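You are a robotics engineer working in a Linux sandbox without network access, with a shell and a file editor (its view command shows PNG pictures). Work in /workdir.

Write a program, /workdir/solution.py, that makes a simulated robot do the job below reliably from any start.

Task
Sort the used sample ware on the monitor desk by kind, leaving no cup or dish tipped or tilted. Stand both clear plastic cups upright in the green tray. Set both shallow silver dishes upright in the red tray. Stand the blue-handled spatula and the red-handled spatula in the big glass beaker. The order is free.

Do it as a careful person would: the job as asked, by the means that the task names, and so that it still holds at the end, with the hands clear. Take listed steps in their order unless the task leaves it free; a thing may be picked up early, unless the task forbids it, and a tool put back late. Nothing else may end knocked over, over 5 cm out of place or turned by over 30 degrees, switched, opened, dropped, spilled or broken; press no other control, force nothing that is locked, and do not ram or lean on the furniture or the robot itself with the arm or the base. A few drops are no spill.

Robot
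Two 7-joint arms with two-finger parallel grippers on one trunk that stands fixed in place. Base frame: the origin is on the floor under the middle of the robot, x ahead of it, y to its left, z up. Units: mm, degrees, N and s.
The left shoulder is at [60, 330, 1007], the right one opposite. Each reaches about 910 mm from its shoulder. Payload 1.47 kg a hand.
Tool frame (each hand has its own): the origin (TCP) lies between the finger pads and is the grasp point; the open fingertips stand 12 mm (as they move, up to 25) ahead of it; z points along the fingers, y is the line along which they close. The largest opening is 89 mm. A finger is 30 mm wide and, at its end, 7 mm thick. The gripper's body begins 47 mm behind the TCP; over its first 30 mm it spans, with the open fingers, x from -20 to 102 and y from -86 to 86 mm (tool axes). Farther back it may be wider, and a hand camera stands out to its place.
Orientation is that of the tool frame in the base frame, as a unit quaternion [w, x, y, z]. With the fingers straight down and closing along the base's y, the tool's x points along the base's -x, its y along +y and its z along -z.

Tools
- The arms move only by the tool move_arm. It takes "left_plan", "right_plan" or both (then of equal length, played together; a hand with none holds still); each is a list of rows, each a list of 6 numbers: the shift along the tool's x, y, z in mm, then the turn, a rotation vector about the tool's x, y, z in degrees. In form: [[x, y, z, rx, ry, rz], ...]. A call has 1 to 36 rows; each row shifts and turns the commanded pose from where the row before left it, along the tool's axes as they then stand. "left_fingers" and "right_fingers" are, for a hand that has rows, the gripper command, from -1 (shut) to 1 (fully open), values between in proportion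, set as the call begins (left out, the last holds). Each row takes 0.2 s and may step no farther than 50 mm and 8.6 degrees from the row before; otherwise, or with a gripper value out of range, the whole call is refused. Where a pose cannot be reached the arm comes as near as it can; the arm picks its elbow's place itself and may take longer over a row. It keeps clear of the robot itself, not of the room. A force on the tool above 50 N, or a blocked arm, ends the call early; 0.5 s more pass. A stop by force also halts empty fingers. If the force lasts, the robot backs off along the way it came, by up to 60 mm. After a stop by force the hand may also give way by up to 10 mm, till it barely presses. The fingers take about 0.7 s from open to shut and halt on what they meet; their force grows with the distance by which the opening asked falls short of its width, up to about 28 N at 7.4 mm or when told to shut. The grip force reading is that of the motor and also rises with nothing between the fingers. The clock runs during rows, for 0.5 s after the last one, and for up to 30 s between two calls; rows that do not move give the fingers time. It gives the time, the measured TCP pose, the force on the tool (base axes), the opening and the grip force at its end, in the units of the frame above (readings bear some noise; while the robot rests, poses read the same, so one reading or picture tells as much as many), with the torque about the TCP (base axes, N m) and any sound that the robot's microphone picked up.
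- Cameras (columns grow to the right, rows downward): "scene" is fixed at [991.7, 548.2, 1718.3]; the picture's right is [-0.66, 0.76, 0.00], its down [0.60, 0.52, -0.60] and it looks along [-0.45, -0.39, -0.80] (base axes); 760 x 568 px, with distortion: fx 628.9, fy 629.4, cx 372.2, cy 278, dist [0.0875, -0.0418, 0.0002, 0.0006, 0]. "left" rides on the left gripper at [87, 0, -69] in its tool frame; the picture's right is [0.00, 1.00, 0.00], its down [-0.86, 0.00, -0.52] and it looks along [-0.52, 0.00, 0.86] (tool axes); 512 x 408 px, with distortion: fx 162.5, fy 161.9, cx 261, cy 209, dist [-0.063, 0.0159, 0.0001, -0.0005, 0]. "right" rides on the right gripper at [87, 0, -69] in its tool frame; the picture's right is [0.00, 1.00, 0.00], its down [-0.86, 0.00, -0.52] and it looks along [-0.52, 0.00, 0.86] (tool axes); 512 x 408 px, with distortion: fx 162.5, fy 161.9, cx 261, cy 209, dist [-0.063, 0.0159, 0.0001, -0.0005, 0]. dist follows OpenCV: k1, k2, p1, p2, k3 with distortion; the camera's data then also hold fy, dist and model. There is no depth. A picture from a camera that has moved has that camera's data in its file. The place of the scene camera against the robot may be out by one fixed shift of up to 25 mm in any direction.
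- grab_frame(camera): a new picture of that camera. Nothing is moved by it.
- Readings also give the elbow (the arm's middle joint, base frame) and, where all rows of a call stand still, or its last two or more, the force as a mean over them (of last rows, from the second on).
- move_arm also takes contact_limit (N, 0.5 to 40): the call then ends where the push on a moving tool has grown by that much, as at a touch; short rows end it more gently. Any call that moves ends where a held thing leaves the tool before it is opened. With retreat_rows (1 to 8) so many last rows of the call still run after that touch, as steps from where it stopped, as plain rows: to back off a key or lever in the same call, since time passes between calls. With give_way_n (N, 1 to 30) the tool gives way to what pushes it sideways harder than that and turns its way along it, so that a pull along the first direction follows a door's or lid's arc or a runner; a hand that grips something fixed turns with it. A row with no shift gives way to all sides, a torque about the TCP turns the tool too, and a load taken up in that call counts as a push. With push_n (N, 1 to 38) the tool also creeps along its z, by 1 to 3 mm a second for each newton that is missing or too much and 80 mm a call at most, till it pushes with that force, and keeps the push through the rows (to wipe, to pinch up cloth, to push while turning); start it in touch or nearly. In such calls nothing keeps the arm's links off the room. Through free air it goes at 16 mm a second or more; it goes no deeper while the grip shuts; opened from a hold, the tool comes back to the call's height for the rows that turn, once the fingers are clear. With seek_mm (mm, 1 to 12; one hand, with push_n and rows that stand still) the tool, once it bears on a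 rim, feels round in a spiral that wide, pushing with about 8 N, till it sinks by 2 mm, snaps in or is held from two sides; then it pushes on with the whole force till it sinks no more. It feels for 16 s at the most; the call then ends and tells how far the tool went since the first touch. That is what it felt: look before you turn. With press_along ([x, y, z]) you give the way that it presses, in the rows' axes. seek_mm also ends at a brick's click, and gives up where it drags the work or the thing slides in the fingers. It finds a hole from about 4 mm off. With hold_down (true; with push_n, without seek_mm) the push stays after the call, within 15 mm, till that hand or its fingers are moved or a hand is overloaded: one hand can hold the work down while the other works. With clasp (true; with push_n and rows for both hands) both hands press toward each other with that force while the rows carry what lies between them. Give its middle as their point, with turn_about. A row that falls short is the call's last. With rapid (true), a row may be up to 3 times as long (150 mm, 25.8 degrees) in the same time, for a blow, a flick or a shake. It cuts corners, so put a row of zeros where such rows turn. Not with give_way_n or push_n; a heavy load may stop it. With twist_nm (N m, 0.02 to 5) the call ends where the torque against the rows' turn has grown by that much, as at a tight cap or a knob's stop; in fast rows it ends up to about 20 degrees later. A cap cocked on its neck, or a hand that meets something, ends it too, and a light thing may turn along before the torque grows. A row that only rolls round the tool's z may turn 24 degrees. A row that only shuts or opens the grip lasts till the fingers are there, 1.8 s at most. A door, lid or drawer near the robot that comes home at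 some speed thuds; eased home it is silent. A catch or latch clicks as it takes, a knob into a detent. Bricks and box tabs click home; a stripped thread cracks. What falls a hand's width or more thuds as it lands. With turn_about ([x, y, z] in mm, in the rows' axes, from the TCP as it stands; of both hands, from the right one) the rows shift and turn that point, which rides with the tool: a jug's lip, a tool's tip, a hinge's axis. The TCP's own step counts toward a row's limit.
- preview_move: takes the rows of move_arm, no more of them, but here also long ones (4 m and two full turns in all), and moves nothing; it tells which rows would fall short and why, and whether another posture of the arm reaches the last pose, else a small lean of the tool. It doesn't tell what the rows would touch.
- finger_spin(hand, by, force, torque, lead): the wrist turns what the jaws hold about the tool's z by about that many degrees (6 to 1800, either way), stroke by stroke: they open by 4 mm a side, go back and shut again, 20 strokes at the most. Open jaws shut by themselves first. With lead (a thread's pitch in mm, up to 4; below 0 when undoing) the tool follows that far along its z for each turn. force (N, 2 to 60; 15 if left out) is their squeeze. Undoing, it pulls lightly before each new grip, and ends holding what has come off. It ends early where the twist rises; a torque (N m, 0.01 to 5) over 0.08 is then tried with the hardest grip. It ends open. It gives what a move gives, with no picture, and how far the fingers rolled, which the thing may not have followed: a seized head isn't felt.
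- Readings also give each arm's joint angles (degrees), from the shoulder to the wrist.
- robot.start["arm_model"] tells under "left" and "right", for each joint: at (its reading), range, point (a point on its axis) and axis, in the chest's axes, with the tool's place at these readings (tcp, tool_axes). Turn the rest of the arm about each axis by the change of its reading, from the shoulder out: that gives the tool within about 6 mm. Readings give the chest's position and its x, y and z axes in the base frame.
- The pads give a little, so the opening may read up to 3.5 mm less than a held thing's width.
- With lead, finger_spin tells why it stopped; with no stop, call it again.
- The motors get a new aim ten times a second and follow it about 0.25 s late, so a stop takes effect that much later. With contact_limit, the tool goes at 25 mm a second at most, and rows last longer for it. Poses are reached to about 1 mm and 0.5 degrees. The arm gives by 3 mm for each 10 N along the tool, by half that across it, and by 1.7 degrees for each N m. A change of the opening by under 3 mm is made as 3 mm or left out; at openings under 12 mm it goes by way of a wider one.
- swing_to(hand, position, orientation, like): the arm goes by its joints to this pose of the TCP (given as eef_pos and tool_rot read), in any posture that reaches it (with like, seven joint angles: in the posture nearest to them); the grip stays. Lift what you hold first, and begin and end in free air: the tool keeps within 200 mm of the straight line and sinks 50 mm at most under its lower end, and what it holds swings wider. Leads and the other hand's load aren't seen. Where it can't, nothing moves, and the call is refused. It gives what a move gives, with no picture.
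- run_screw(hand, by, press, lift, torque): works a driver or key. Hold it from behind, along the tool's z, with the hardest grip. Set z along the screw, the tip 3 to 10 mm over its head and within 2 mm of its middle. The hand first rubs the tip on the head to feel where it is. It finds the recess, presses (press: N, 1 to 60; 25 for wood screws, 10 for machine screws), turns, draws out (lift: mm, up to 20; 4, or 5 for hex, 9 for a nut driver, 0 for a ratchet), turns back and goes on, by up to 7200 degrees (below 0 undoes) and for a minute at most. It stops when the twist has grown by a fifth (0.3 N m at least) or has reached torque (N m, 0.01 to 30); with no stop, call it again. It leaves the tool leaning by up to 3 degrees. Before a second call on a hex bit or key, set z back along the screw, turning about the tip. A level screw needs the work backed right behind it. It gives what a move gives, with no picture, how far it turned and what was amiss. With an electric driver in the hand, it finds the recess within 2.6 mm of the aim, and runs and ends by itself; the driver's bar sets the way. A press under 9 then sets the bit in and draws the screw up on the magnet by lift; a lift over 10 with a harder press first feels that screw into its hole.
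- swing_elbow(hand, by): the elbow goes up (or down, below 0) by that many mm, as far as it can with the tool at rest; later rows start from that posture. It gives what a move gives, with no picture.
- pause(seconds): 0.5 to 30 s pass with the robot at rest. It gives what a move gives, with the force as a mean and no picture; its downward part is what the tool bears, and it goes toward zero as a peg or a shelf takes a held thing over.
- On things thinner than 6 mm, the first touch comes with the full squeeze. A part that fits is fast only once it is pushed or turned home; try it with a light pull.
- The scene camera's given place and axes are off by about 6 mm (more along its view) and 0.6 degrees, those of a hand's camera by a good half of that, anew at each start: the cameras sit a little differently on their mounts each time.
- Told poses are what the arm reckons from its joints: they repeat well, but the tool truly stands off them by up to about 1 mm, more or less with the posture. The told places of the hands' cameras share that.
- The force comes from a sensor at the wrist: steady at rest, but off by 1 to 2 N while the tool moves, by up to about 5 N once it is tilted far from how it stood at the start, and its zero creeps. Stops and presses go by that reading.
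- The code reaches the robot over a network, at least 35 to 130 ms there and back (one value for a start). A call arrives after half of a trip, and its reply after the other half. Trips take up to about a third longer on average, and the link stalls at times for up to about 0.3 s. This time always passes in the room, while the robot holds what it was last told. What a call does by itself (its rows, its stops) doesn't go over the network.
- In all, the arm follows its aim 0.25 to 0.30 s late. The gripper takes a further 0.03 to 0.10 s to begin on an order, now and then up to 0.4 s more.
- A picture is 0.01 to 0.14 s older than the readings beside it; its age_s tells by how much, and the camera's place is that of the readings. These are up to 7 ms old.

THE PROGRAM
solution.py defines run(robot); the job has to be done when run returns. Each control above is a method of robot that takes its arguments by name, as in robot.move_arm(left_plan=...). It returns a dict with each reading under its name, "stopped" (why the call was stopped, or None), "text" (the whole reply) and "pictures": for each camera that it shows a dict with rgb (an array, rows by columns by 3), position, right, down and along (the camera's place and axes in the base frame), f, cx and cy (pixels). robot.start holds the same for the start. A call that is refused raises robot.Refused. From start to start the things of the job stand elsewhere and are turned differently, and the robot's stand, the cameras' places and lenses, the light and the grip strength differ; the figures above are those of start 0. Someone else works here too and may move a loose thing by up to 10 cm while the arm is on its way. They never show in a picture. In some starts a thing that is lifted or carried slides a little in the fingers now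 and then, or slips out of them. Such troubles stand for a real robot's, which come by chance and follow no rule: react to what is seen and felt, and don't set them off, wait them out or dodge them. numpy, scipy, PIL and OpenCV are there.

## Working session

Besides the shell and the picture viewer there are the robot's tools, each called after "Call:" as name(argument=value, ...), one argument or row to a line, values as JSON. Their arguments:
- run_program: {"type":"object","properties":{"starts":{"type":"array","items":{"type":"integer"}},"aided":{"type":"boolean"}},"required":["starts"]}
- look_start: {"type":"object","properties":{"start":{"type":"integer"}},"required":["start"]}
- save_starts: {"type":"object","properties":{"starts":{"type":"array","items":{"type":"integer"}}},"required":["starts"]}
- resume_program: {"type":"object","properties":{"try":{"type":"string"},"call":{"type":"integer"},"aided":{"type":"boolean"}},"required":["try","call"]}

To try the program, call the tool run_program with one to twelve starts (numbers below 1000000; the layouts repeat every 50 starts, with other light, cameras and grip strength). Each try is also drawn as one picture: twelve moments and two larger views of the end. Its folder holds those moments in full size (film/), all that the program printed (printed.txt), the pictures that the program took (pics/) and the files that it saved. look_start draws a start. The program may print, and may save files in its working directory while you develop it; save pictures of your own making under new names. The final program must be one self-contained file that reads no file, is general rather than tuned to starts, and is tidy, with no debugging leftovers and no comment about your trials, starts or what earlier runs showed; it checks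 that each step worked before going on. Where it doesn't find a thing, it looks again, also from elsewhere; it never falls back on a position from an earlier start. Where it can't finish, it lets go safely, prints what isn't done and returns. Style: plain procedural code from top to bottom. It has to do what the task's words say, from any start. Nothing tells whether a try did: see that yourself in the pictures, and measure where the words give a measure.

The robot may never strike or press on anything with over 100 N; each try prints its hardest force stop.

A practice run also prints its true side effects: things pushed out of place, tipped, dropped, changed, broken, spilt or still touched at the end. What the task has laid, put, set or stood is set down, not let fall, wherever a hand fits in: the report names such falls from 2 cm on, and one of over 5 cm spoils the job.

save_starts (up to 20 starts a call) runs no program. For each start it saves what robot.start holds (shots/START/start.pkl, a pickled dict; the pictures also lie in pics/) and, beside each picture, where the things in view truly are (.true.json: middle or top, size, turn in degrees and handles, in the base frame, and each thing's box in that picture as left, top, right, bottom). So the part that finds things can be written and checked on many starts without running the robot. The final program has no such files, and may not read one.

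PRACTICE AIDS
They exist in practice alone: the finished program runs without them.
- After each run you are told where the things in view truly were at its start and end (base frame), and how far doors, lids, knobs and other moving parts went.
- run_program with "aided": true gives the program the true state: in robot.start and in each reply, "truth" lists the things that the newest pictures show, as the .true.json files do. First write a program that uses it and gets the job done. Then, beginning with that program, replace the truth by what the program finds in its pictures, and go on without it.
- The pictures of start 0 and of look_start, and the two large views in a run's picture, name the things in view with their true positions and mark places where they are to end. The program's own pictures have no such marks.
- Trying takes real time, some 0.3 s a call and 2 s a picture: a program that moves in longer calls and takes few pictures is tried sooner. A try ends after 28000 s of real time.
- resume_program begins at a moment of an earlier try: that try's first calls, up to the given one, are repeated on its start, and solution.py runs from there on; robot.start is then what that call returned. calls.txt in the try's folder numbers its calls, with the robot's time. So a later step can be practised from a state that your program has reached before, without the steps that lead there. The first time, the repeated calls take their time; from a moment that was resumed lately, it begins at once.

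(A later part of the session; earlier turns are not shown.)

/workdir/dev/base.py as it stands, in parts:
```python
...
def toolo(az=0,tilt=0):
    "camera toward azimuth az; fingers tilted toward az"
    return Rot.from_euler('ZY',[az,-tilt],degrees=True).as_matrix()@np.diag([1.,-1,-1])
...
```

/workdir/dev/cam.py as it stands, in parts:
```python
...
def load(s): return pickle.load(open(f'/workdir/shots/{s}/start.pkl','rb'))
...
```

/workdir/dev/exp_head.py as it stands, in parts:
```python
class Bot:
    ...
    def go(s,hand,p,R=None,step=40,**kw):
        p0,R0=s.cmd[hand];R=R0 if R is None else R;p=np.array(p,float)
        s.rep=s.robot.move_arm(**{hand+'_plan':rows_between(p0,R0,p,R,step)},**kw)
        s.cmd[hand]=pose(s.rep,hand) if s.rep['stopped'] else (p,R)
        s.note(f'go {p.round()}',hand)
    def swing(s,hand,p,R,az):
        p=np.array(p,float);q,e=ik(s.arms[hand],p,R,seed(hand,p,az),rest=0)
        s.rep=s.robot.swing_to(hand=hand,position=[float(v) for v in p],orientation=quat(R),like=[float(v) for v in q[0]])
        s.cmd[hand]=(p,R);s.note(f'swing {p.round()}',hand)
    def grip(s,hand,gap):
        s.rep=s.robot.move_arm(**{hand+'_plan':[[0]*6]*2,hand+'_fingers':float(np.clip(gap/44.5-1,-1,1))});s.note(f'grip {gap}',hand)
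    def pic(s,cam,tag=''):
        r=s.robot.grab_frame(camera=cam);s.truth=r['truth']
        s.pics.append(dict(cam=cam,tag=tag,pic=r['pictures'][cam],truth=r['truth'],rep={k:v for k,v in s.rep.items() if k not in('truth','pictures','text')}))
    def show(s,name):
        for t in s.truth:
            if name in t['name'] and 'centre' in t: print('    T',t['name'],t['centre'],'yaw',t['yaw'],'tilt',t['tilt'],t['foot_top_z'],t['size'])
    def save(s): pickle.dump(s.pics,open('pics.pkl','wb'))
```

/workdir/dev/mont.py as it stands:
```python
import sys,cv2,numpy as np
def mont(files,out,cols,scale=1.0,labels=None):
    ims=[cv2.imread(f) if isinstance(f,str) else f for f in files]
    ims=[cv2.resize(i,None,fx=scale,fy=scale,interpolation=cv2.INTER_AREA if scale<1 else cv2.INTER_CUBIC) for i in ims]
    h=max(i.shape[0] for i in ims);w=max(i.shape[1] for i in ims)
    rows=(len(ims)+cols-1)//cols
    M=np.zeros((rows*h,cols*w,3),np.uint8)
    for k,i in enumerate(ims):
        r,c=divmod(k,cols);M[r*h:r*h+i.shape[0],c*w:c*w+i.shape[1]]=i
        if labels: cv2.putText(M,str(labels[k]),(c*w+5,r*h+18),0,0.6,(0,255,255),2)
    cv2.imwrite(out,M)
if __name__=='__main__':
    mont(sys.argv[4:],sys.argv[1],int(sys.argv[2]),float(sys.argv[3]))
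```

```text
swing [ 600. -330. 1000.] r [600.5, -330.2, 1000.6] [-3 13  4 96 -1 72 80] gap 88.8 0.0 F [0.3, 0.3, 0.0]  24.5 []
swing [ 560. -170. 1000.] r [559.2, -170.0, 999.5] [  7   5   8 107   9  62 -59] gap 88.8 0.0 F [0.1, -0.1, 0.0]  28.1 []
swing [ 480.  -40. 1020.] r [480.0, -40.0, 1019.9] [ 34 -10   3 127 -11  39  24] gap 88.8 0.0 F [0.9, 0.2, 0.5]  30.6 []
swing [ 400. -450. 1100.] r [400.1, -449.3, 1100.4] [-18 -22  -1 117   0  85 -19] gap 88.8 0.0 F [0.2, -0.2, 0.4]  33.3 []

start 9: the program ran to its end; ended at 34 s after 21 calls; force stops 0; side effects: none; picture: runs/005_start9/film.png
truly, at the start (base frame, mm): tall sample cup middle [601.0, -72.0, 828.0], turned -61.0 degrees; passed tray top [620.0, 384.0, 788.0], turned -16.0 degrees; sample cup middle [679.0, 24.0, 821.0], turned -30.0 degrees; weighing dish middle [520.0, 100.0, 793.0], turned -90.0 degrees; rejected tray top [499.0, -361.0, 788.0], turned 85.0 degrees; weighing dish middle [710.0, -180.0, 793.0], turned -90.0 degrees; lab spatula middle [541.0, -212.0, 791.0], turned -4.0 degrees; mixing beaker middle [480.0, 199.0, 831.0], turned -94.0 degrees; lab spatula middle [486.0, -93.0, 791.0], turned -102.0 degrees; rejected tray middle [499.0, -361.0, 796.0], turned 85.0 degrees
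truly, at the end (base frame, mm): tall sample cup middle [601.0, -72.0, 828.0], turned -61.0 degrees; passed tray top [620.0, 384.0, 788.0], turned -16.0 degrees; sample cup middle [679.0, 24.0, 821.0], turned -30.0 degrees; weighing dish middle [520.0, 100.0, 793.0], turned -90.0 degrees; rejected tray top [499.0, -361.0, 788.0], turned 85.0 degrees; weighing dish middle [710.0, -180.0, 793.0], turned -90.0 degrees; lab spatula middle [541.0, -212.0, 791.0], turned -4.0 degrees; mixing beaker middle [480.0, 199.0, 831.0], turned -94.0 degrees; lab spatula middle [486.0, -93.0, 791.0], turned -102.0 degrees; rejected tray middle [499.0, -361.0, 796.0], turned 85.0 degrees; passed tray middle [620.0, 384.0, 796.0], turned -16.0 degrees; melt flow tester start button middle [569.0, -742.0, 847.0], slid to -0.0 (shut 0.0, open 4.0); melt flow tester heat button middle [569.0, -776.0, 847.0], slid to -0.0 (shut 0.0, open 4.0)
truly, parts that move: die plug knob slides from 0 (shut) to 35 (open) mm: 0 at the start, 0 to 0 on the way, 0 at the end; melt flow tester start button slides from 0 (shut) to 4 (open) mm: -0 at the start, -0 to -0 on the way, -0 at the end; melt flow tester heat button slides from 0 (shut) to 4 (open) mm: -0 at the start, -0 to -0 on the way, -0 at the end; computer power button slides from 0 (shut) to 4 (open) mm: -0 at the start, -0 to -0 on the way, -0 at the end; melt flow tester purge button slides from 0 (shut) to 4 (open) mm: -0 at the start, -0 to -0 on the way, -0 at the end
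swing [ 400. -450. 1100.] r [399.8, -450.4, 1099.8] [-18 -22  -1 117   0  86 -19] gap 88.7 0.0 F [-0.2, 0.0, 0.4]  3.3 []
swing [ 400.  450. 1100.] l [400.3, 450.2, 1100.0] [-19 -22  -1 117   0  85 -19] gap 88.7 0.0 F [0.1, -0.2, 0.0]  6.4 []
swing [ 470.  440. 1020.] l [470.3, 440.4, 1019.9] [-17 -27  -1 142  11  41 -24] gap 88.7 0.0 F [0.2, -0.4, 0.0]  8.2 []
swing [ 600.  330. 1000.] l [600.2, 330.1, 999.7] [-4 13  4 96 -1 72 81] gap 88.7 0.1 F [0.2, 0.1, 0.0]  11.2 []
swing [ 560.  170. 1000.] l [559.6, 170.1, 999.8] [  7   5   8 107   8  62 -59] gap 88.7 0.1 F [0.6, -0.1, 0.1]  14.9 []
swing [ 480.   40. 1020.] l [480.0, 39.8, 1020.4] [ 35 -10   2 127 -11  39  24] gap 88.7 0.1 F [0.0, -0.1, 0.2]  17.5 []
swing [ 400.  450. 1100.] l [399.3, 450.4, 1100.4] [-18 -23  -1 118   0  85 -19] gap 88.7 0.1 F [0.4, -0.7, 0.3]  19.6 []
swing [ 470. -440. 1020.] r [469.7, -440.3, 1020.2] [-17 -27  -1 142  10  41 -24] gap 88.7 0.1 F [0.5, 1.3, 0.4]  21.3 []
swing [ 600. -330. 1000.] r [600.3, -329.7, 1000.0] [-2 12  3 96 -1 71 80] gap 88.7 0.0 F [-0.1, 0.1, 0.1]  24.4 []
swing [ 560. -170. 1000.] r [559.9, -170.4, 1000.3] [ 11   5   3 107   9  62 -59] gap 88.7 0.0 F [0.5, 0.2, 0.2]  28.1 []
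swing [ 480.  -40. 1020.] r [480.3, -40.1, 1020.2] [ 36 -10   1 128 -11  38  24] gap 88.7 0.1 F [0.7, 1.1, 0.1]  30.7 []
swing [ 400. -450. 1100.] r [401.0, -449.1, 1099.8] [-18 -22  -1 117   0  85 -19] gap 88.7 0.0 F [-0.2, 0.1, 0.0]  33.5 []

start 10: the program ran to its end; ended at 33 s after 21 calls; force stops 0; side effects: none; picture: runs/005_start10/film.png
truly, at the start (base frame, mm): tall sample cup middle [678.0, -134.0, 828.0], turned 11.0 degrees; passed tray top [636.0, 397.0, 788.0], turned -107.0 degrees; sample cup middle [625.0, 65.0, 821.0], turned -150.0 degrees; weighing dish middle [520.0, 50.0, 793.0], turned -90.0 degrees; rejected tray top [627.0, -384.0, 788.0], turned 165.0 degrees; weighing dish middle [710.0, -230.0, 793.0], turned -90.0 degrees; lab spatula middle [532.0, -36.0, 791.0], turned 11.0 degrees; mixing beaker middle [690.0, 205.0, 831.0], turned -150.0 degrees; lab spatula middle [558.0, -126.0, 791.0], turned -147.0 degrees
truly, at the end (base frame, mm): tall sample cup middle [678.0, -134.0, 828.0], turned 11.0 degrees; passed tray top [636.0, 397.0, 788.0], turned -107.0 degrees; sample cup middle [625.0, 65.0, 821.0], turned -150.0 degrees; weighing dish middle [520.0, 50.0, 793.0], turned -90.0 degrees; rejected tray top [627.0, -384.0, 788.0], turned 165.0 degrees; weighing dish middle [710.0, -230.0, 793.0], turned -90.0 degrees; lab spatula middle [532.0, -36.0, 791.0], turned 11.0 degrees; mixing beaker middle [690.0, 205.0, 831.0], turned -150.0 degrees; lab spatula middle [558.0, -126.0, 791.0], turned -147.0 degrees; rejected tray middle [627.0, -384.0, 796.0], turned 165.0 degrees; passed tray middle [636.0, 397.0, 796.0], turned -107.0 degrees; die plug knob middle [712.0, -744.0, 1052.0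], slid to 0.0 (shut 0.0, open 35.0)
truly, parts that move: die plug knob slides from 0 (shut) to 35 (open) mm: 0 at the start, 0 to 0 on the way, 0 at the end; computer power button slides from 0 (shut) to 4 (open) mm: -0 at the start, -0 to -0 on the way, -0 at the end; melt flow tester start button slides from 0 (shut) to 4 (open) mm: -0 at the start, -0 to -0 on the way, -0 at the end; melt flow tester heat button slides from 0 (shut) to 4 (open) mm: -0 at the start, -0 to -0 on the way, -0 at the end
swing [ 400. -450. 1100.] r [400.0, -450.1, 1100.2] [-18 -22  -1 117   0  85 -19] gap 88.8 0.1 F [0.2, -0.1, 0.0]  3.3 []
swing [ 400.  450. 1100.] l [399.8, 449.8, 1100.2] [-19 -23  -1 117   0  85 -19] gap 88.8 0.1 F [0.3, -0.1, 0.4]  6.5 []
swing [ 470.  440. 1020.] l [469.9, 440.0, 1019.9] [-17 -27   0 143  11  41 -24] gap 88.8 0.2 F [-0.1, -0.3, 0.1]  8.2 []
swing [ 600.  330. 1000.] l [600.2, 329.5, 999.7] [ 0 12  0 96  0 72 80] gap 88.8 0.1 F [-0.2, 0.0, 0.0]  11.2 []
swing [ 560.  170. 1000.] l [559.7, 170.1, 1000.0] [ 13   5   2 107   9  62 -59] gap 88.8 0.1 F [-0.1, 0.2, -0.1]  14.8 []
swing [ 480.   40. 1020.] l [479.9, 39.7, 1020.3] [ 32 -10   5 128 -10  39  23] gap 88.8 0.0 F [-0.3, -0.2, 0.1]  17.4 []
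swing [ 400.  450. 1100.] l [400.3, 448.9, 1100.1] [-18 -22  -1 117   0  85 -19] gap 88.8 0.1 F [0.0, -0.1, 0.0]  20.2 []
swing [ 470. -440. 1020.] r [469.9, -440.0, 1019.7] [-17 -27  -1 143  11  41 -25] gap 88.8 0.0 F [0.1, 0.2, 0.5]  21.9 []
swing [ 600. -330. 1000.] r [600.1, -329.8, 999.8] [-4 12  4 96 -1 72 81] gap 88.8 0.1 F [0.0, 0.6, -0.6]  24.8 []
swing [ 560. -170. 1000.] r [560.0, -170.0, 1000.2] [  5   5  10 107   8  62 -58] gap 88.8 0.1 F [0.6, 0.1, -0.1]  28.5 []
swing [ 480.  -40. 1020.] r [480.0, -40.1, 1020.6] [ 33 -10   4 127 -10  39  23] gap 88.8 0.1 F [0.5, 0.2, 0.6]  31.0 []
swing [ 400. -450. 1100.] r [399.0, -451.2, 1099.6] [-19 -23  -1 117   0  85 -20] gap 88.8 0.0 F [0.3, 0.2, 0.1]  33.0 []

start 11: the program ran to its end; ended at 32 s after 21 calls; force stops 0; side effects: none; picture: runs/005_start11/film.png
truly, at the start (base frame, mm): tall sample cup middle [659.0, -45.0, 828.0], turned 117.0 degrees; passed tray top [534.0, 343.0, 788.0], turned -25.0 degrees; sample cup middle [628.0, 175.0, 821.0], turned -165.0 degrees; weighing dish middle [520.0, 150.0, 793.0], turned -90.0 degrees; rejected tray top [673.0, -331.0, 788.0], turned 111.0 degrees; weighing dish middle [710.0, -130.0, 793.0], turned -90.0 degrees; lab spatula middle [559.0, 46.0, 791.0], turned 25.0 degrees; mixing beaker middle [730.0, 343.0, 831.0], turned -103.0 degrees; lab spatula middle [530.0, -50.0, 791.0], turned 0.0 degrees; passed tray middle [534.0, 343.0, 796.0], turned -25.0 degrees
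truly, at the end (base frame, mm): tall sample cup middle [659.0, -45.0, 828.0], turned 117.0 degrees; passed tray top [534.0, 343.0, 788.0], turned -25.0 degrees; sample cup middle [628.0, 175.0, 821.0], turned -165.0 degrees; weighing dish middle [520.0, 150.0, 793.0], turned -90.0 degrees; rejected tray top [673.0, -331.0, 788.0], turned 111.0 degrees; weighing dish middle [710.0, -130.0, 793.0], turned -90.0 degrees; lab spatula middle [559.0, 46.0, 791.0], turned 25.0 degrees; mixing beaker middle [730.0, 343.0, 831.0], turned -103.0 degrees; lab spatula middle [530.0, -50.0, 791.0], turned 0.0 degrees; passed tray middle [534.0, 343.0, 796.0], turned -25.0 degrees; die plug knob middle [713.0, -644.0, 1052.0], slid to 0.0 (shut 0.0, open 35.0); melt flow tester start button middle [569.0, -692.0, 847.0], slid to -0.0 (shut 0.0, open 4.0); melt flow tester heat button middle [569.0, -726.0, 847.0], slid to -0.0 (shut 0.0, open 4.0); rejected tray middle [673.0, -331.0, 796.0], turned 111.0 degrees; melt flow tester purge button middle [569.0, -760.0, 847.0], slid to -0.0 (shut 0.0, open 4.0)
truly, parts that move: die plug knob slides from 0 (shut) to 35 (open) mm: 0 at the start, 0 to 0 on the way, 0 at the end; melt flow tester start button slides from 0 (shut) to 4 (open) mm: -0 at the start, -0 to -0 on the way, -0 at the end; melt flow tester heat button slides from 0 (shut) to 4 (open) mm: -0 at the start, -0 to -0 on the way, -0 at the end; melt flow tester purge button slides from 0 (shut) to 4 (open) mm: -0 at the start, -0 to -0 on the way, -0 at the end; computer power button slides from 0 (shut) to 4 (open) mm: -0 at the start, -0 to -0 on the way, -0 at the end; melt flow tester cut button slides from 0 (shut) to 4 (open) mm: -0 at the start, -0 to -0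 on the way, -0 at the end
swing [ 400. -450. 1100.] r [399.7, -450.0, 1099.9] [-18 -23  -1 117   0  85 -19] gap 88.8 0.0 F [0.2, 0.2, -0.2]  3.3 []
swing [ 400.  450. 1100.] l [399.9, 450.0, 1099.9] [-19 -22  -1 117   0  85 -19] gap 88.8 0.0 F [-0.1, 0.2, 0.2]  6.6 []
swing [ 470.  440. 1020.] l [469.8, 439.8, 1020.3] [-17 -27  -1 142  11  41 -24] gap 88.8 0.2 F [0.2, -0.1, -0.1]  8.3 []
swing [ 600.  330. 1000.] l [599.9, 329.9, 1000.0] [-2 12  3 96  0 71 80] gap 88.8 0.0 F [-0.2, 0.3, 0.3]  11.3 []
swing [ 560.  170. 1000.] l [560.2, 169.6, 1000.3] [  7   5   7 107   9  62 -59] gap 88.8 0.1 F [-0.1, 0.1, 0.5]  14.9 []
swing [ 480.   40. 1020.] l [479.5, 39.7, 1020.0] [ 32 -10   5 128 -10  38  23] gap 88.8 0.0 F [0.1, -0.2, 0.1]  17.4 []
swing [ 400.  450. 1100.] l [399.8, 450.4, 1099.9] [-18 -22  -1 117   0  85 -19] gap 88.8 0.1 F [0.3, -0.2, 0.2]  19.5 []
swing [ 470. -440. 1020.] r [470.1, -440.4, 1020.4] [-17 -27  -1 142  10  41 -24] gap 88.8 0.1 F [0.3, 0.0, -0.3]  21.3 []
swing [ 600. -330. 1000.] r [600.7, -329.7, 1000.1] [-2 13  3 96 -1 72 80] gap 88.8 0.1 F [0.0, 0.1, 0.0]  24.2 []
swing [ 560. -170. 1000.] r [560.5, -169.5, 1000.5] [  9   5   6 107   9  62 -59] gap 88.8 0.1 F [0.1, -0.1, 0.1]  27.8 []
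swing [ 480.  -40. 1020.] r [479.5, -40.1, 1019.6] [ 33 -10   4 128 -10  38  23] gap 88.8 0.1 F [0.2, 0.1, -0.2]  30.3 []
swing [ 400. -450. 1100.] r [399.0, -451.2, 1100.5] [-19 -23  -1 118   0  85 -19] gap 88.8 0.1 F [0.1, 0.3, 0.2]  32.3 []
```

```bash
ls /workdir/runs
```

```text
003_start0
004_start0
005_start0
005_start1
005_start10
005_start11
005_start2
005_start3
005_start4
005_start5
005_start6
005_start7
005_start8
005_start9
```

```bash
cd /workdir; cat >> dev/exp_head.py <<'E'
_log=open('log.txt','w')
import builtins
def print(*a): builtins.print(*a,file=_log,flush=True)
E
cat dev/base.py dev/exp_head.py > solution.py; cat >> solution.py <<'E'
def run(robot):
    b=Bot(robot)
    b.swing('right',[400,-450,1100],toolo(),0);b.swing('left',[400,450,1100],toolo(),0)
    L='left';R='right'
    # cup
    b.swing(L,[638,222,940],toolo(-10,10),-10);b.grip(L,75)
    b.go(L,[638,222,845],step=20);b.pic(L,'cup at')
    b.grip(L,41);b.show('sample cup')
    b.go(L,[638,222,880],step=15);b.pic(L,'cup lifted');b.show('sample cup')
    b.go(L,[640,560,880],step=30);b.pic(L,'cup over');b.show('sample cup')
    b.go(L,[640,560,855],step=10);b.go(L,[640,560,843],step=2,contact_limit=3);b.show('sample cup')
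    b.grip(L,70);b.go(L,[640,560,950]);b.pic(L,'cup put');b.show('sample cup')
    b.swing(L,[400,450,1100],toolo(),0)
    # dish, closing along x
    for roll in (0,15):
        Rt=toolo(90)@Rot.from_euler('x',roll,degrees=True).as_matrix()
        print('z',Rt[:,2])
        g=np.array([710-41.5,-130,794.])-Rt[:,2]*19.5
        b.swing(R,g+[0,0,100],Rt,90);b.grip(R,25)
        b.go(R,g+[0,0,20]);b.pic(R,'dish above');b.go(R,g,step=3,contact_limit=4)
        b.grip(R,0);b.show('dish');b.go(R,g+[0,0,30],step=10);b.show('dish');b.pic(R,'dish lifted');b.pic('scene')
        b.go(R,g+[0,0,12],step=10);b.go(R,g-[0,0,3],step=2,contact_limit=3);b.show('dish');b.grip(R,20);b.go(R,g+[0,0,100]);b.show('dish')
    b.swing(R,[400,-450,1100],toolo(),0)
    # spatula
    u=np.array([np.cos(np.radians(-97)),np.sin(np.radians(-97)),0]);Rt=toolo(83,-15)
    pad=np.array([539,-32,791.])-48*u
    g=pad-Rt[:,2]*(814.5-791)/np.cos(np.radians(15))
    b.swing(L,g+[0,0,120],Rt,83);b.grip(L,35);b.pic(L,'spat high')
    b.go(L,g+[0,0,20]);b.pic(L,'spat above');b.go(L,g,step=3,contact_limit=4)
    b.grip(L,0);b.show('spatula');b.go(L,g+[0,0,30],step=10);b.pic(L,'spat lifted');b.show('spatula')
    tip=Rt.T@(np.array([539,-32,791.])+75*u-g);print('tip',tip)
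    b.go(L,g+[0,0,220])
    Rp=toolo(0,57);p=np.array([517,305,792.])-Rp@tip
    b.swing(L,p+[0,0,110],Rp,0);b.pic(L,'spat over');b.pic('scene');b.show('spatula')
    b.go(L,p+[0,0,15],step=15);b.go(L,p-[0,0,8],step=2,contact_limit=2);b.pic(L,'spat in');b.show('spatula')
    b.grip(L,30);b.show('spatula');b.go(L,b.cmd[L][0]-60*Rp[:,2],step=15);b.pic(L,'spat put');b.show('spatula')
    b.swing(L,[400,450,1100],toolo(),0);robot.pause(seconds=3);b.pic('scene');b.show('spatula');b.show('beaker')
    b.save()
E
```

```text
(no output)
```

Call:
run_program(
  starts=[0],
  aided=true,
)

```text
start 0: the program crashed; ended at 43 s after 31 calls; force stops 0; side effects: none; picture: runs/006_start0/film.png
truly, at the start (base frame, mm): tall sample cup middle [673.0, 30.0, 828.0], turned 77.0 degrees; passed tray top [626.0, 530.0, 788.0], turned 72.0 degrees; sample cup middle [638.0, 222.0, 821.0], turned -39.0 degrees; weighing dish middle [520.0, 150.0, 793.0], turned -90.0 degrees; rejected tray top [547.0, -336.0, 788.0], turned -74.0 degrees; weighing dish middle [710.0, -130.0, 793.0], turned -90.0 degrees; lab spatula middle [539.0, -32.0, 791.0], turned -97.0 degrees; mixing beaker middle [517.0, 305.0, 831.0], turned -37.0 degrees; lab spatula middle [604.0, -15.0, 791.0], turned 103.0 degrees
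truly, at the end (base frame, mm): tall sample cup middle [673.0, 30.0, 828.0], turned 77.0 degrees; passed tray top [626.0, 530.0, 788.0], turned 72.0 degrees; sample cup middle [640.0, 559.0, 824.0], turned -40.0 degrees; weighing dish middle [520.0, 150.0, 793.0], turned -90.0 degrees; rejected tray top [547.0, -336.0, 788.0], turned -74.0 degrees; weighing dish middle [710.0, -129.0, 793.0], turned -90.0 degrees; lab spatula middle [539.0, -32.0, 791.0], turned -97.0 degrees; mixing beaker middle [517.0, 305.0, 831.0], turned -37.0 degrees; lab spatula middle [604.0, -15.0, 791.0], turned 103.0 degrees; power adapter middle [865.0, -195.0, 801.0], turned -98.0 degrees; tied cable bundle middle [876.0, -34.0, 799.0], turned -78.0 degrees; rejected tray middle [547.0, -336.0, 796.0], turned -74.0 degrees; adapter cord middle [917.0, -354.0, 789.0]; passed tray middle [626.0, 530.0, 796.0], turned 72.0 degrees
truly, parts that move: die plug knob slides from 0 (shut) to 35 (open) mm: 0 at the start, 0 to 0 on the way, 0 at the end; melt flow tester start button slides from 0 (shut) to 4 (open) mm: -0 at the start, -0 to -0 on the way, -0 at the end; melt flow tester heat button slides from 0 (shut) to 4 (open) mm: -0 at the start, -0 to -0 on the way, -0 at the end; melt flow tester purge button slides from 0 (shut) to 4 (open) mm: -0 at the start, -0 to -0 on the way, -0 at the end; near chair seat turns from 0 (shut) to 360 (open) degrees: -0 at the start, -0 to -0 on the way, -0 at the end
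Traceback (most recent call last):
  File "solution.py", line 102, in run
    b.swing(R,g+[0,0,100],Rt,90);b.grip(R,25)
    ~~~~~~~^^^^^^^^^^^^^^^^^^^^^
  File "solution.py", line 70, in swing
    s.rep=s.robot.swing_to(hand=hand,position=[float(v) for v in p],orientation=quat(R),like=[float(v) for v in q[0]])
          ~~~~~~~~~~~~~~~~^^^^^^^^^^^^^^^^^^^^^^^^^^^^^^^^^^^^^^^^^^^^^^^^^^^^^^^^^^^^^^^^^^^^^^^^^^^^^^^^^^^^^^^^^^^^
Refused: it found no way there; nothing moved
```

```bash
cd /workdir; grep -v "tall sample\|520.0, 150.0\|604.0, -15.0" runs/006_start0/log.txt | cut -c1-190
```

```text
swing [ 400. -450. 1100.] r [399.7, -450.2, 1100.1] [-18 -22  -2 117   0  86 -19] gap 88.8 0.1 F [0.4, -0.1, 0.1]  3.3 []
swing [ 400.  450. 1100.] l [400.1, 450.7, 1099.8] [-18 -23  -1 117   0  85 -19] gap 88.8 0.0 F [-0.1, -0.1, -0.1]  6.8 []
swing [638. 222. 940.] l [637.8, 223.5, 939.6] [ 10  17   0 103   0  50   1] gap 88.8 0.2 F [0.3, -0.3, 0.0]  9.2 []
grip 75 l [637.7, 222.0, 939.7] [ 10  17   0 103   0  50   1] gap 74.7 0.0 F [-0.1, -0.3, 0.0]  11.2 []
go [638. 222. 845.] l [637.7, 222.3, 844.7] [ 10  24   0 109   0  37   1] gap 74.7 0.1 F [0.0, -0.2, 0.1]  12.8 []
grip 41 l [637.6, 222.2, 845.4] [ 10  24   0 109   0  37   1] gap 44.8 9.9 F [0.2, 0.1, 0.0]  14.8 []
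    T sample cup [638.0, 221.0, 821.0] yaw -40.0 tilt 0 [785.0, 858.0] [48.0, 46.0, 72.0]
go [638. 222. 880.] l [637.3, 222.2, 879.8] [ 10  21   0 108   0  42   1] gap 44.8 9.9 F [0.3, -0.2, -0.3]  16.1 []
    T sample cup [637.0, 221.0, 856.0] yaw -40.0 tilt 1 [820.0, 892.0] [48.0, 46.0, 72.0]
go [640. 560. 880.] l [639.7, 560.2, 880.2] [-19  28  -5  96  10  48 -40] gap 44.8 9.8 F [-0.1, -0.1, 0.0]  19.2 []
    T sample cup [640.0, 560.0, 856.0] yaw -40.0 tilt 0 [820.0, 892.0] [48.0, 46.0, 72.0]
go [640. 560. 855.] l [639.5, 560.3, 855.0] [-19  30  -4  97  11  45 -40] gap 44.8 10.4 F [0.0, 0.1, 0.1]  20.5 []
go [640. 560. 843.] l [639.6, 560.4, 848.2] [-19  31  -4  97  11  44 -40] gap 44.8 10.2 F [0.1, -0.1, 0.3] stopped in row 5 (left hand): the force on the tool changed  22.1 []
    T sample cup [640.0, 559.0, 824.0] yaw -40.0 tilt 0 [788.0, 861.0] [48.0, 46.0, 72.0]
grip 70 l [639.5, 560.4, 848.1] [-19  31  -4  97  11  44 -40] gap 69.9 0.0 F [0.0, -0.2, 0.0]  23.3 []
go [640. 560. 950.] l [639.8, 560.0, 949.4] [-19  24  -5  90   9  58 -38] gap 69.9 0.0 F [0.3, 0.2, -0.4]  24.6 []
    T sample cup [640.0, 559.0, 824.0] yaw -40.0 tilt 0 [788.0, 860.0] [48.0, 46.0, 72.0]
swing [ 400.  450. 1100.] l [399.8, 449.7, 1100.2] [-19 -22   0 117   0  85 -19] gap 69.9 0.1 F [-0.1, -0.1, -0.3]  26.6 []
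z [ 0.  0. -1.]
swing [ 668. -130.  914.] r [668.1, -129.0, 913.2] [ 17  37   2  74  -1  69 -71] gap 88.8 0.0 F [-0.2, -0.2, 0.1]  28.8 []
grip 25 r [668.4, -129.7, 913.2] [ 17  36   2  75  -1  69 -71] gap 24.8 0.1 F [0.3, -0.5, -0.1]  30.4 []
go [ 668. -130.  834.] r [668.8, -130.0, 833.8] [ 17  41   2  80  -2  58 -71] gap 24.8 0.1 F [0.7, -0.1, 0.0]  31.4 []
go [ 668. -130.  814.] r [668.7, -129.9, 813.3] [ 17  43   2  81  -2  56 -71] gap 24.8 0.1 F [0.3, -0.7, -0.2]  33.5 []
grip 0 r [669.6, -129.7, 815.9] [ 17  42   2  82  -2  55 -71] gap 7.0 27.3 F [0.0, -0.4, 2.4]  34.9 []
    T weighing dish [709.0, -130.0, 794.0] yaw -90.0 tilt 2 [785.0, 802.0] [90.0, 86.0, 15.0]
go [ 668. -130.  844.] r [668.0, -130.2, 842.7] [ 17  40   2  80  -2  59 -71] gap 4.4 26.0 F [0.1, -0.3, -0.4]  36.1 []
    T weighing dish [705.0, -130.0, 808.0] yaw -90.0 tilt 18 [788.0, 829.0] [90.0, 86.0, 15.0]
go [ 668. -130.  826.] r [669.3, -129.0, 828.0] [ 17  41   2  81  -2  57 -70] gap 5.5 26.7 F [-1.1, -0.4, 3.2]  37.3 []
go [ 668. -130.  810.] r [669.8, -129.2, 816.5] [ 17  42   2  82  -2  55 -71] gap 6.7 27.5 F [0.6, -0.1, 2.0] stopped in row 8 (right hand): the force on the tool changed 39.8 []
    T weighing dish [710.0, -129.0, 793.0] yaw -90.0 tilt 1 [785.0, 802.0] [90.0, 86.0, 15.0]
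grip 20 r [668.6, -130.3, 815.1] [ 16  42   2  82  -2  56 -71] gap 20.0 0.0 F [0.4, -0.3, -0.1]  41.0 []
go [ 668. -130.  914.] r [669.0, -130.7, 912.6] [ 16  37   3  74  -2  69 -71] gap 20.0 0.0 F [-0.3, -0.4, -0.2]  42.4 []
    T weighing dish [710.0, -129.0, 793.0] yaw -90.0 tilt 0 [785.0, 800.0] [90.0, 86.0, 15.0]
z [-2.58819045e-01  5.74693726e-17 -9.65925826e-01]
```

```bash
cd /workdir; python3 - <<'E'
s=open('solution.py').read()
a=s.index("    # cup\n");b=s.index("    # dish")
s=s[:a]+s[b:]
s=s.replace("for roll in (0,15):","for roll in (-18,):").replace("np.array([710-41.5,-130,794.])-Rt[:,2]*19.5","np.array([710-40,-130,791.5])-Rt[:,2]*24.5").replace("b.grip(R,25)","b.grip(R,20)").replace("b.grip(R,20);b.go(R,g+[0,0,100])","b.grip(R,14);b.go(R,g-Rt[:,2]*100)").replace("b.go(R,g+[0,0,20])","b.go(R,g-Rt[:,2]*20)")
open('solution.py','w').write(s)
E
```

```text
(no output)
```

Call:
run_program(
  starts=[0],
  aided=true,
)

```text
start 0: the program ran to its end; ended at 56 s after 38 calls; force stops 0; side effects: none; picture: runs/007_start0/film.png
truly, at the start (base frame, mm): tall sample cup middle [673.0, 30.0, 828.0], turned 77.0 degrees; passed tray top [626.0, 530.0, 788.0], turned 72.0 degrees; sample cup middle [638.0, 222.0, 821.0], turned -39.0 degrees; weighing dish middle [520.0, 150.0, 793.0], turned -90.0 degrees; rejected tray top [547.0, -336.0, 788.0], turned -74.0 degrees; weighing dish middle [710.0, -130.0, 793.0], turned -90.0 degrees; lab spatula middle [539.0, -32.0, 791.0], turned -97.0 degrees; mixing beaker middle [517.0, 305.0, 831.0], turned -37.0 degrees; lab spatula middle [604.0, -15.0, 791.0], turned 103.0 degrees
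truly, at the end (base frame, mm): tall sample cup middle [673.0, 30.0, 828.0], turned 77.0 degrees; passed tray top [626.0, 530.0, 788.0], turned 72.0 degrees; sample cup middle [638.0, 222.0, 821.0], turned -39.0 degrees; weighing dish middle [520.0, 150.0, 793.0], turned -90.0 degrees; rejected tray top [547.0, -336.0, 788.0], turned -74.0 degrees; weighing dish middle [709.0, -130.0, 793.0], turned -90.0 degrees; lab spatula middle [528.0, 305.0, 855.0], turned 178.0 degrees; mixing beaker middle [517.0, 305.0, 831.0], turned -37.0 degrees; lab spatula middle [604.0, -15.0, 791.0], turned 103.0 degrees; rejected tray middle [547.0, -336.0, 796.0], turned -74.0 degrees; die plug knob middle [713.0, -644.0, 1052.0], slid to 0.0 (shut 0.0, open 35.0); melt flow tester start button middle [569.0, -692.0, 847.0], slid to -0.0 (shut 0.0, open 4.0); passed tray middle [626.0, 530.0, 796.0], turned 72.0 degrees; melt flow tester heat button middle [569.0, -726.0, 847.0], slid to -0.0 (shut 0.0, open 4.0); melt flow tester purge button middle [569.0, -760.0, 847.0], slid to -0.0 (shut 0.0, open 4.0)
truly, parts that move: die plug knob slides from 0 (shut) to 35 (open) mm: 0 at the start, 0 to 0 on the way, 0 at the end; melt flow tester start button slides from 0 (shut) to 4 (open) mm: -0 at the start, -0 to -0 on the way, -0 at the end; melt flow tester heat button slides from 0 (shut) to 4 (open) mm: -0 at the start, -0 to -0 on the way, -0 at the end; melt flow tester purge button slides from 0 (shut) to 4 (open) mm: -0 at the start, -0 to -0 on the way, -0 at the end; near chair seat turns from 0 (shut) to 360 (open) degrees: -0 at the start, -0 to -0 on the way, -0 at the end; computer power button slides from 0 (shut) to 4 (open) mm: -0 at the start, -0 to -0 on the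 way, -0 at the end
```

```bash
cd /workdir; grep -v "tall sample\|520.0, 150.0\|604.0, -15.0" runs/007_start0/log.txt | cut -c1-150; python3 - <<'E'
import sys; sys.path.insert(0,'dev')
from mont import mont
import pickle,numpy as np
P=pickle.load(open('runs/007_start0/pics.pkl','rb'))
import cv2
mont([cv2.resize(p['pic']['rgb'][...,::-1],(512,408)) for p in P],'dev/z.png',4,0.95,[p['tag'] for p in P])
E
```

```text
swing [ 400. -450. 1100.] r [399.7, -450.2, 1100.1] [-18 -22  -2 117   0  86 -19] gap 88.8 0.1 F [0.4, -0.1, 0.1]  3.3 []
swing [ 400.  450. 1100.] l [400.5, 450.1, 1100.0] [-18 -22  -1 117   0  85 -19] gap 88.8 0.0 F [0.0, 0.1, 0.2]  6.8 []
z [ 3.09016994e-01 -6.86155564e-17 -9.51056516e-01]
swing [ 662. -130.  915.] r [662.3, -128.8, 914.2] [ 20  23   0 101 -10  39 -63] gap 88.8 0.1 F [0.9, -0.2, -0.1]  8.6 []
grip 20 r [662.1, -129.6, 915.2] [ 19  23   0 101 -10  39 -63] gap 19.6 0.0 F [0.7, -0.1, -0.2]  10.2 []
go [ 656. -130.  834.] r [655.3, -130.0, 833.8] [ 20  29   0 106 -12  28 -60] gap 19.6 0.1 F [0.8, 0.0, 0.0]  11.6 []
go [ 662. -130.  815.] r [662.8, -130.1, 815.0] [ 20  32  -1 105 -13  27 -60] gap 19.6 0.1 F [0.4, 0.0, -0.1]  13.7 []
grip 0 r [663.0, -129.9, 815.6] [ 20  32  -1 105 -13  26 -60] gap 4.4 25.9 F [0.9, 0.1, 1.4]  14.9 []
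    T weighing dish [709.0, -130.0, 794.0] yaw -90.0 tilt 2 [784.0, 803.0] [90.0, 86.0, 15.0]
go [ 662. -130.  845.] r [662.3, -130.1, 844.5] [ 19  29   0 104 -12  30 -61] gap 4.4 26.2 F [0.6, 0.0, 0.1]  16.1 []
    T weighing dish [709.0, -130.0, 822.0] yaw -90.0 tilt 2 [813.0, 831.0] [90.0, 86.0, 15.0]
go [ 662. -130.  827.] r [662.5, -130.6, 826.5] [ 19  31   0 104 -12  28 -60] gap 4.4 26.0 F [0.9, 0.1, -0.1]  17.4 []
go [ 662. -130.  812.] r [663.1, -129.9, 816.0] [ 20  32   0 105 -13  27 -60] gap 4.4 26.5 F [0.1, -0.8, 0.5] stopped in row 8 (right hand): the force
    T weighing dish [710.0, -130.0, 794.0] yaw -90.0 tilt 2 [785.0, 803.0] [90.0, 86.0, 15.0]
grip 14 r [662.3, -130.4, 816.0] [ 20  32   0 105 -13  27 -60] gap 14.1 0.0 F [0.5, -0.5, -0.1]  20.9 []
go [ 632. -130.  910.] r [630.5, -130.5, 910.1] [ 19  18   2 109 -12  36 -61] gap 14.1 0.1 F [0.4, -0.5, 0.0]  22.2 []
    T weighing dish [709.0, -130.0, 793.0] yaw -90.0 tilt 0 [785.0, 800.0] [90.0, 86.0, 15.0]
swing [ 400. -450. 1100.] r [400.9, -449.3, 1099.2] [-19 -22   0 117   0  85 -19] gap 14.1 0.0 F [0.2, -1.0, -0.1]  24.8 []
swing [546.  22. 934.] l [545.7, 21.7, 934.9] [ 26  18   2 102  16  56 103] gap 88.8 0.0 F [0.4, -0.3, -0.2]  28.1 []
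grip 35 l [545.7, 21.9, 934.9] [ 26  18   2 102  16  56 103] gap 34.8 0.1 F [0.2, -0.2, -0.1]  29.5 []
go [546.  22. 834.] l [545.5, 21.8, 834.4] [ 26  26   3 108  19  43  98] gap 34.8 0.0 F [0.1, 0.3, -0.5]  30.8 []
go [546.  22. 814.] l [545.5, 21.6, 814.3] [ 25  28   4 108  19  40  97] gap 34.8 0.1 F [0.0, 0.1, 0.0]  32.9 []
grip 0 l [545.4, 21.6, 814.2] [ 25  28   4 108  19  40  97] gap 14.1 27.8 F [0.0, 0.2, 0.0]  34.3 []
    T lab spatula [539.0, -32.0, 791.0] yaw -97.0 tilt 0 [785.0, 797.0] [150.0, 14.0, 12.0]
go [546.  22. 844.] l [545.8, 21.2, 844.8] [ 26  25   3 107  18  44  99] gap 14.1 28.0 F [0.1, 0.0, -0.4]  35.7 []
    T lab spatula [539.0, -32.0, 822.0] yaw -97.0 tilt 0 [815.0, 828.0] [150.0, 14.0, 12.0]
tip [-1.18808877e+02 -4.47879995e-14  5.61637328e+01]
go [ 546.   22. 1034.] l [545.5, 21.8, 1034.0] [ 26  14   2  90  14  71 106] gap 14.1 27.9 F [0.0, 0.0, 0.1]  37.5 []
swing [ 535.  305. 1032.] l [534.5, 305.2, 1032.7] [ -9 -24  11 159  -6 -13  10] gap 14.1 27.9 F [0.1, -0.6, -0.3]  40.9 []
    T lab spatula [540.0, 304.0, 974.0] yaw -179.0 tilt 72 [901.0, 1047.0] [150.0, 14.0, 12.0]
go [535. 305. 937.] l [534.6, 305.2, 936.8] [-21  -3  28 163   8 -37  -1] gap 14.1 28.1 F [0.1, 0.0, -0.2]  43.1 []
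go [535. 305. 914.] l [533.7, 305.2, 921.1] [-21   1  29 163  10 -41  -4] gap 14.1 28.3 F [-0.7, 0.0, 0.2] stopped in row 11 (left hand): the force on
    T lab spatula [539.0, 304.0, 863.0] yaw -179.0 tilt 72 [790.0, 936.0] [150.0, 14.0, 12.0]
grip 30 l [534.5, 304.6, 921.1] [-21   1  29 163  11 -41  -4] gap 30.0 0.0 F [-0.2, -0.1, -0.3]  47.4 []
    T lab spatula [528.0, 305.0, 855.0] yaw 178.0 tilt 56 [789.0, 921.0] [150.0, 14.0, 12.0]
go [483. 305. 954.] l [483.0, 305.2, 953.3] [-17 -19  22 173  -1 -32   9] gap 30.0 0.1 F [0.1, -0.3, 0.1]  49.0 []
    T lab spatula [528.0, 305.0, 855.0] yaw 178.0 tilt 56 [789.0, 921.0] [150.0, 14.0, 12.0]
swing [ 400.  450. 1100.] l [399.5, 450.4, 1100.0] [-20 -23   1 117   0  85 -20] gap 30.0 0.0 F [0.3, 0.3, -0.3]  52.2 []
    T lab spatula [528.0, 305.0, 855.0] yaw 178.0 tilt 56 [789.0, 921.0] [150.0, 14.0, 12.0]
    T mixing beaker [517.0, 305.0, 831.0] yaw -37.0 tilt 0 [785.0, 877.0] [74.0, 70.0, 92.0]
```

View /workdir/dev/z.png

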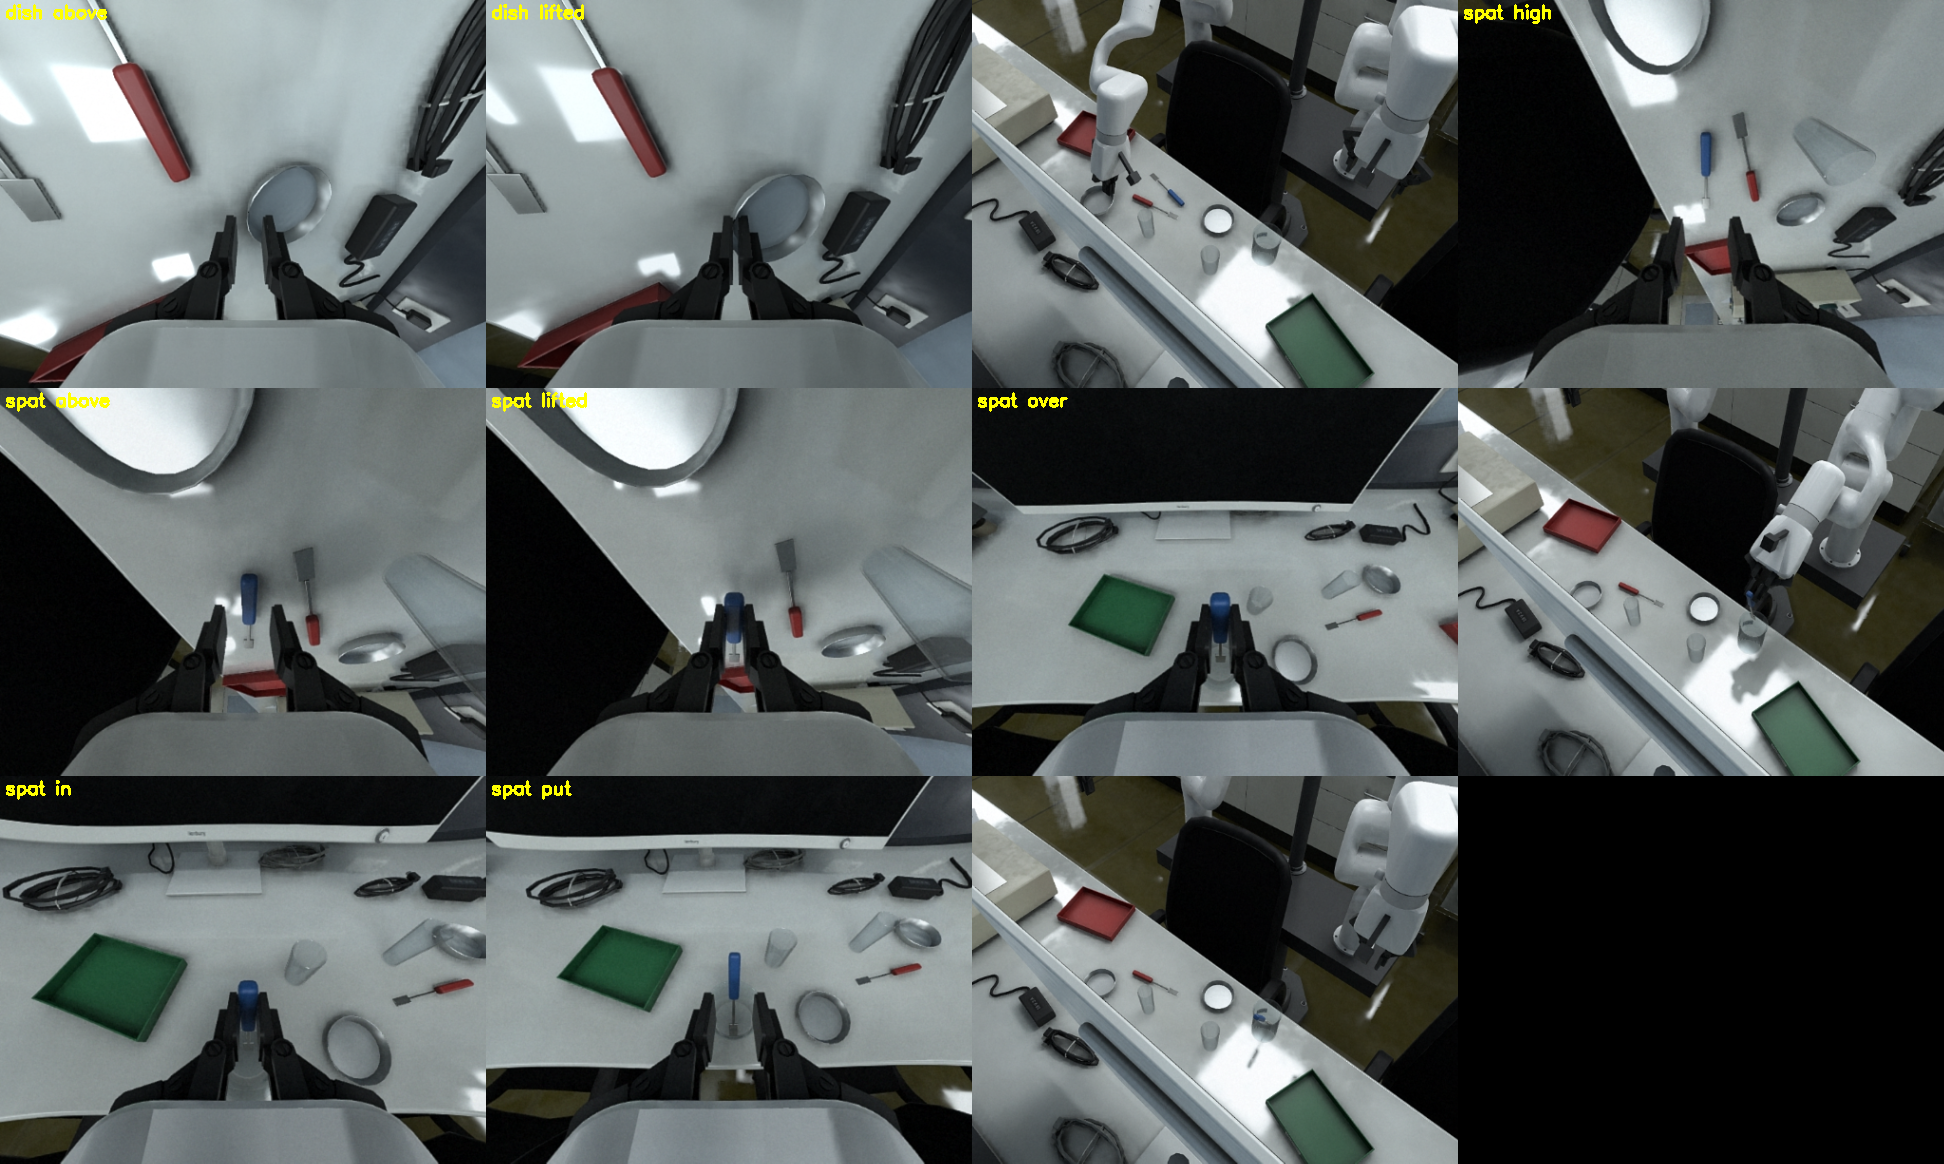

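```bash
cd /workdir; python3 - <<'E'
import sys; sys.path.insert(0,'dev')
from mont import mont
import pickle,numpy as np
ims=[]
for s,idx in((8,[0,1,2,3]),(1,[3,5,6,7]),(11,[1,2,4,7])):
    P=pickle.load(open(f'runs/005_start{s}/pics.pkl','rb'))
    ims+=[P[i]['pic']['rgb'][:345,:,::-1].copy() for i in idx]
mont(ims,'dev/z.png',4,0.97)
E
```

```text
(no output)
```

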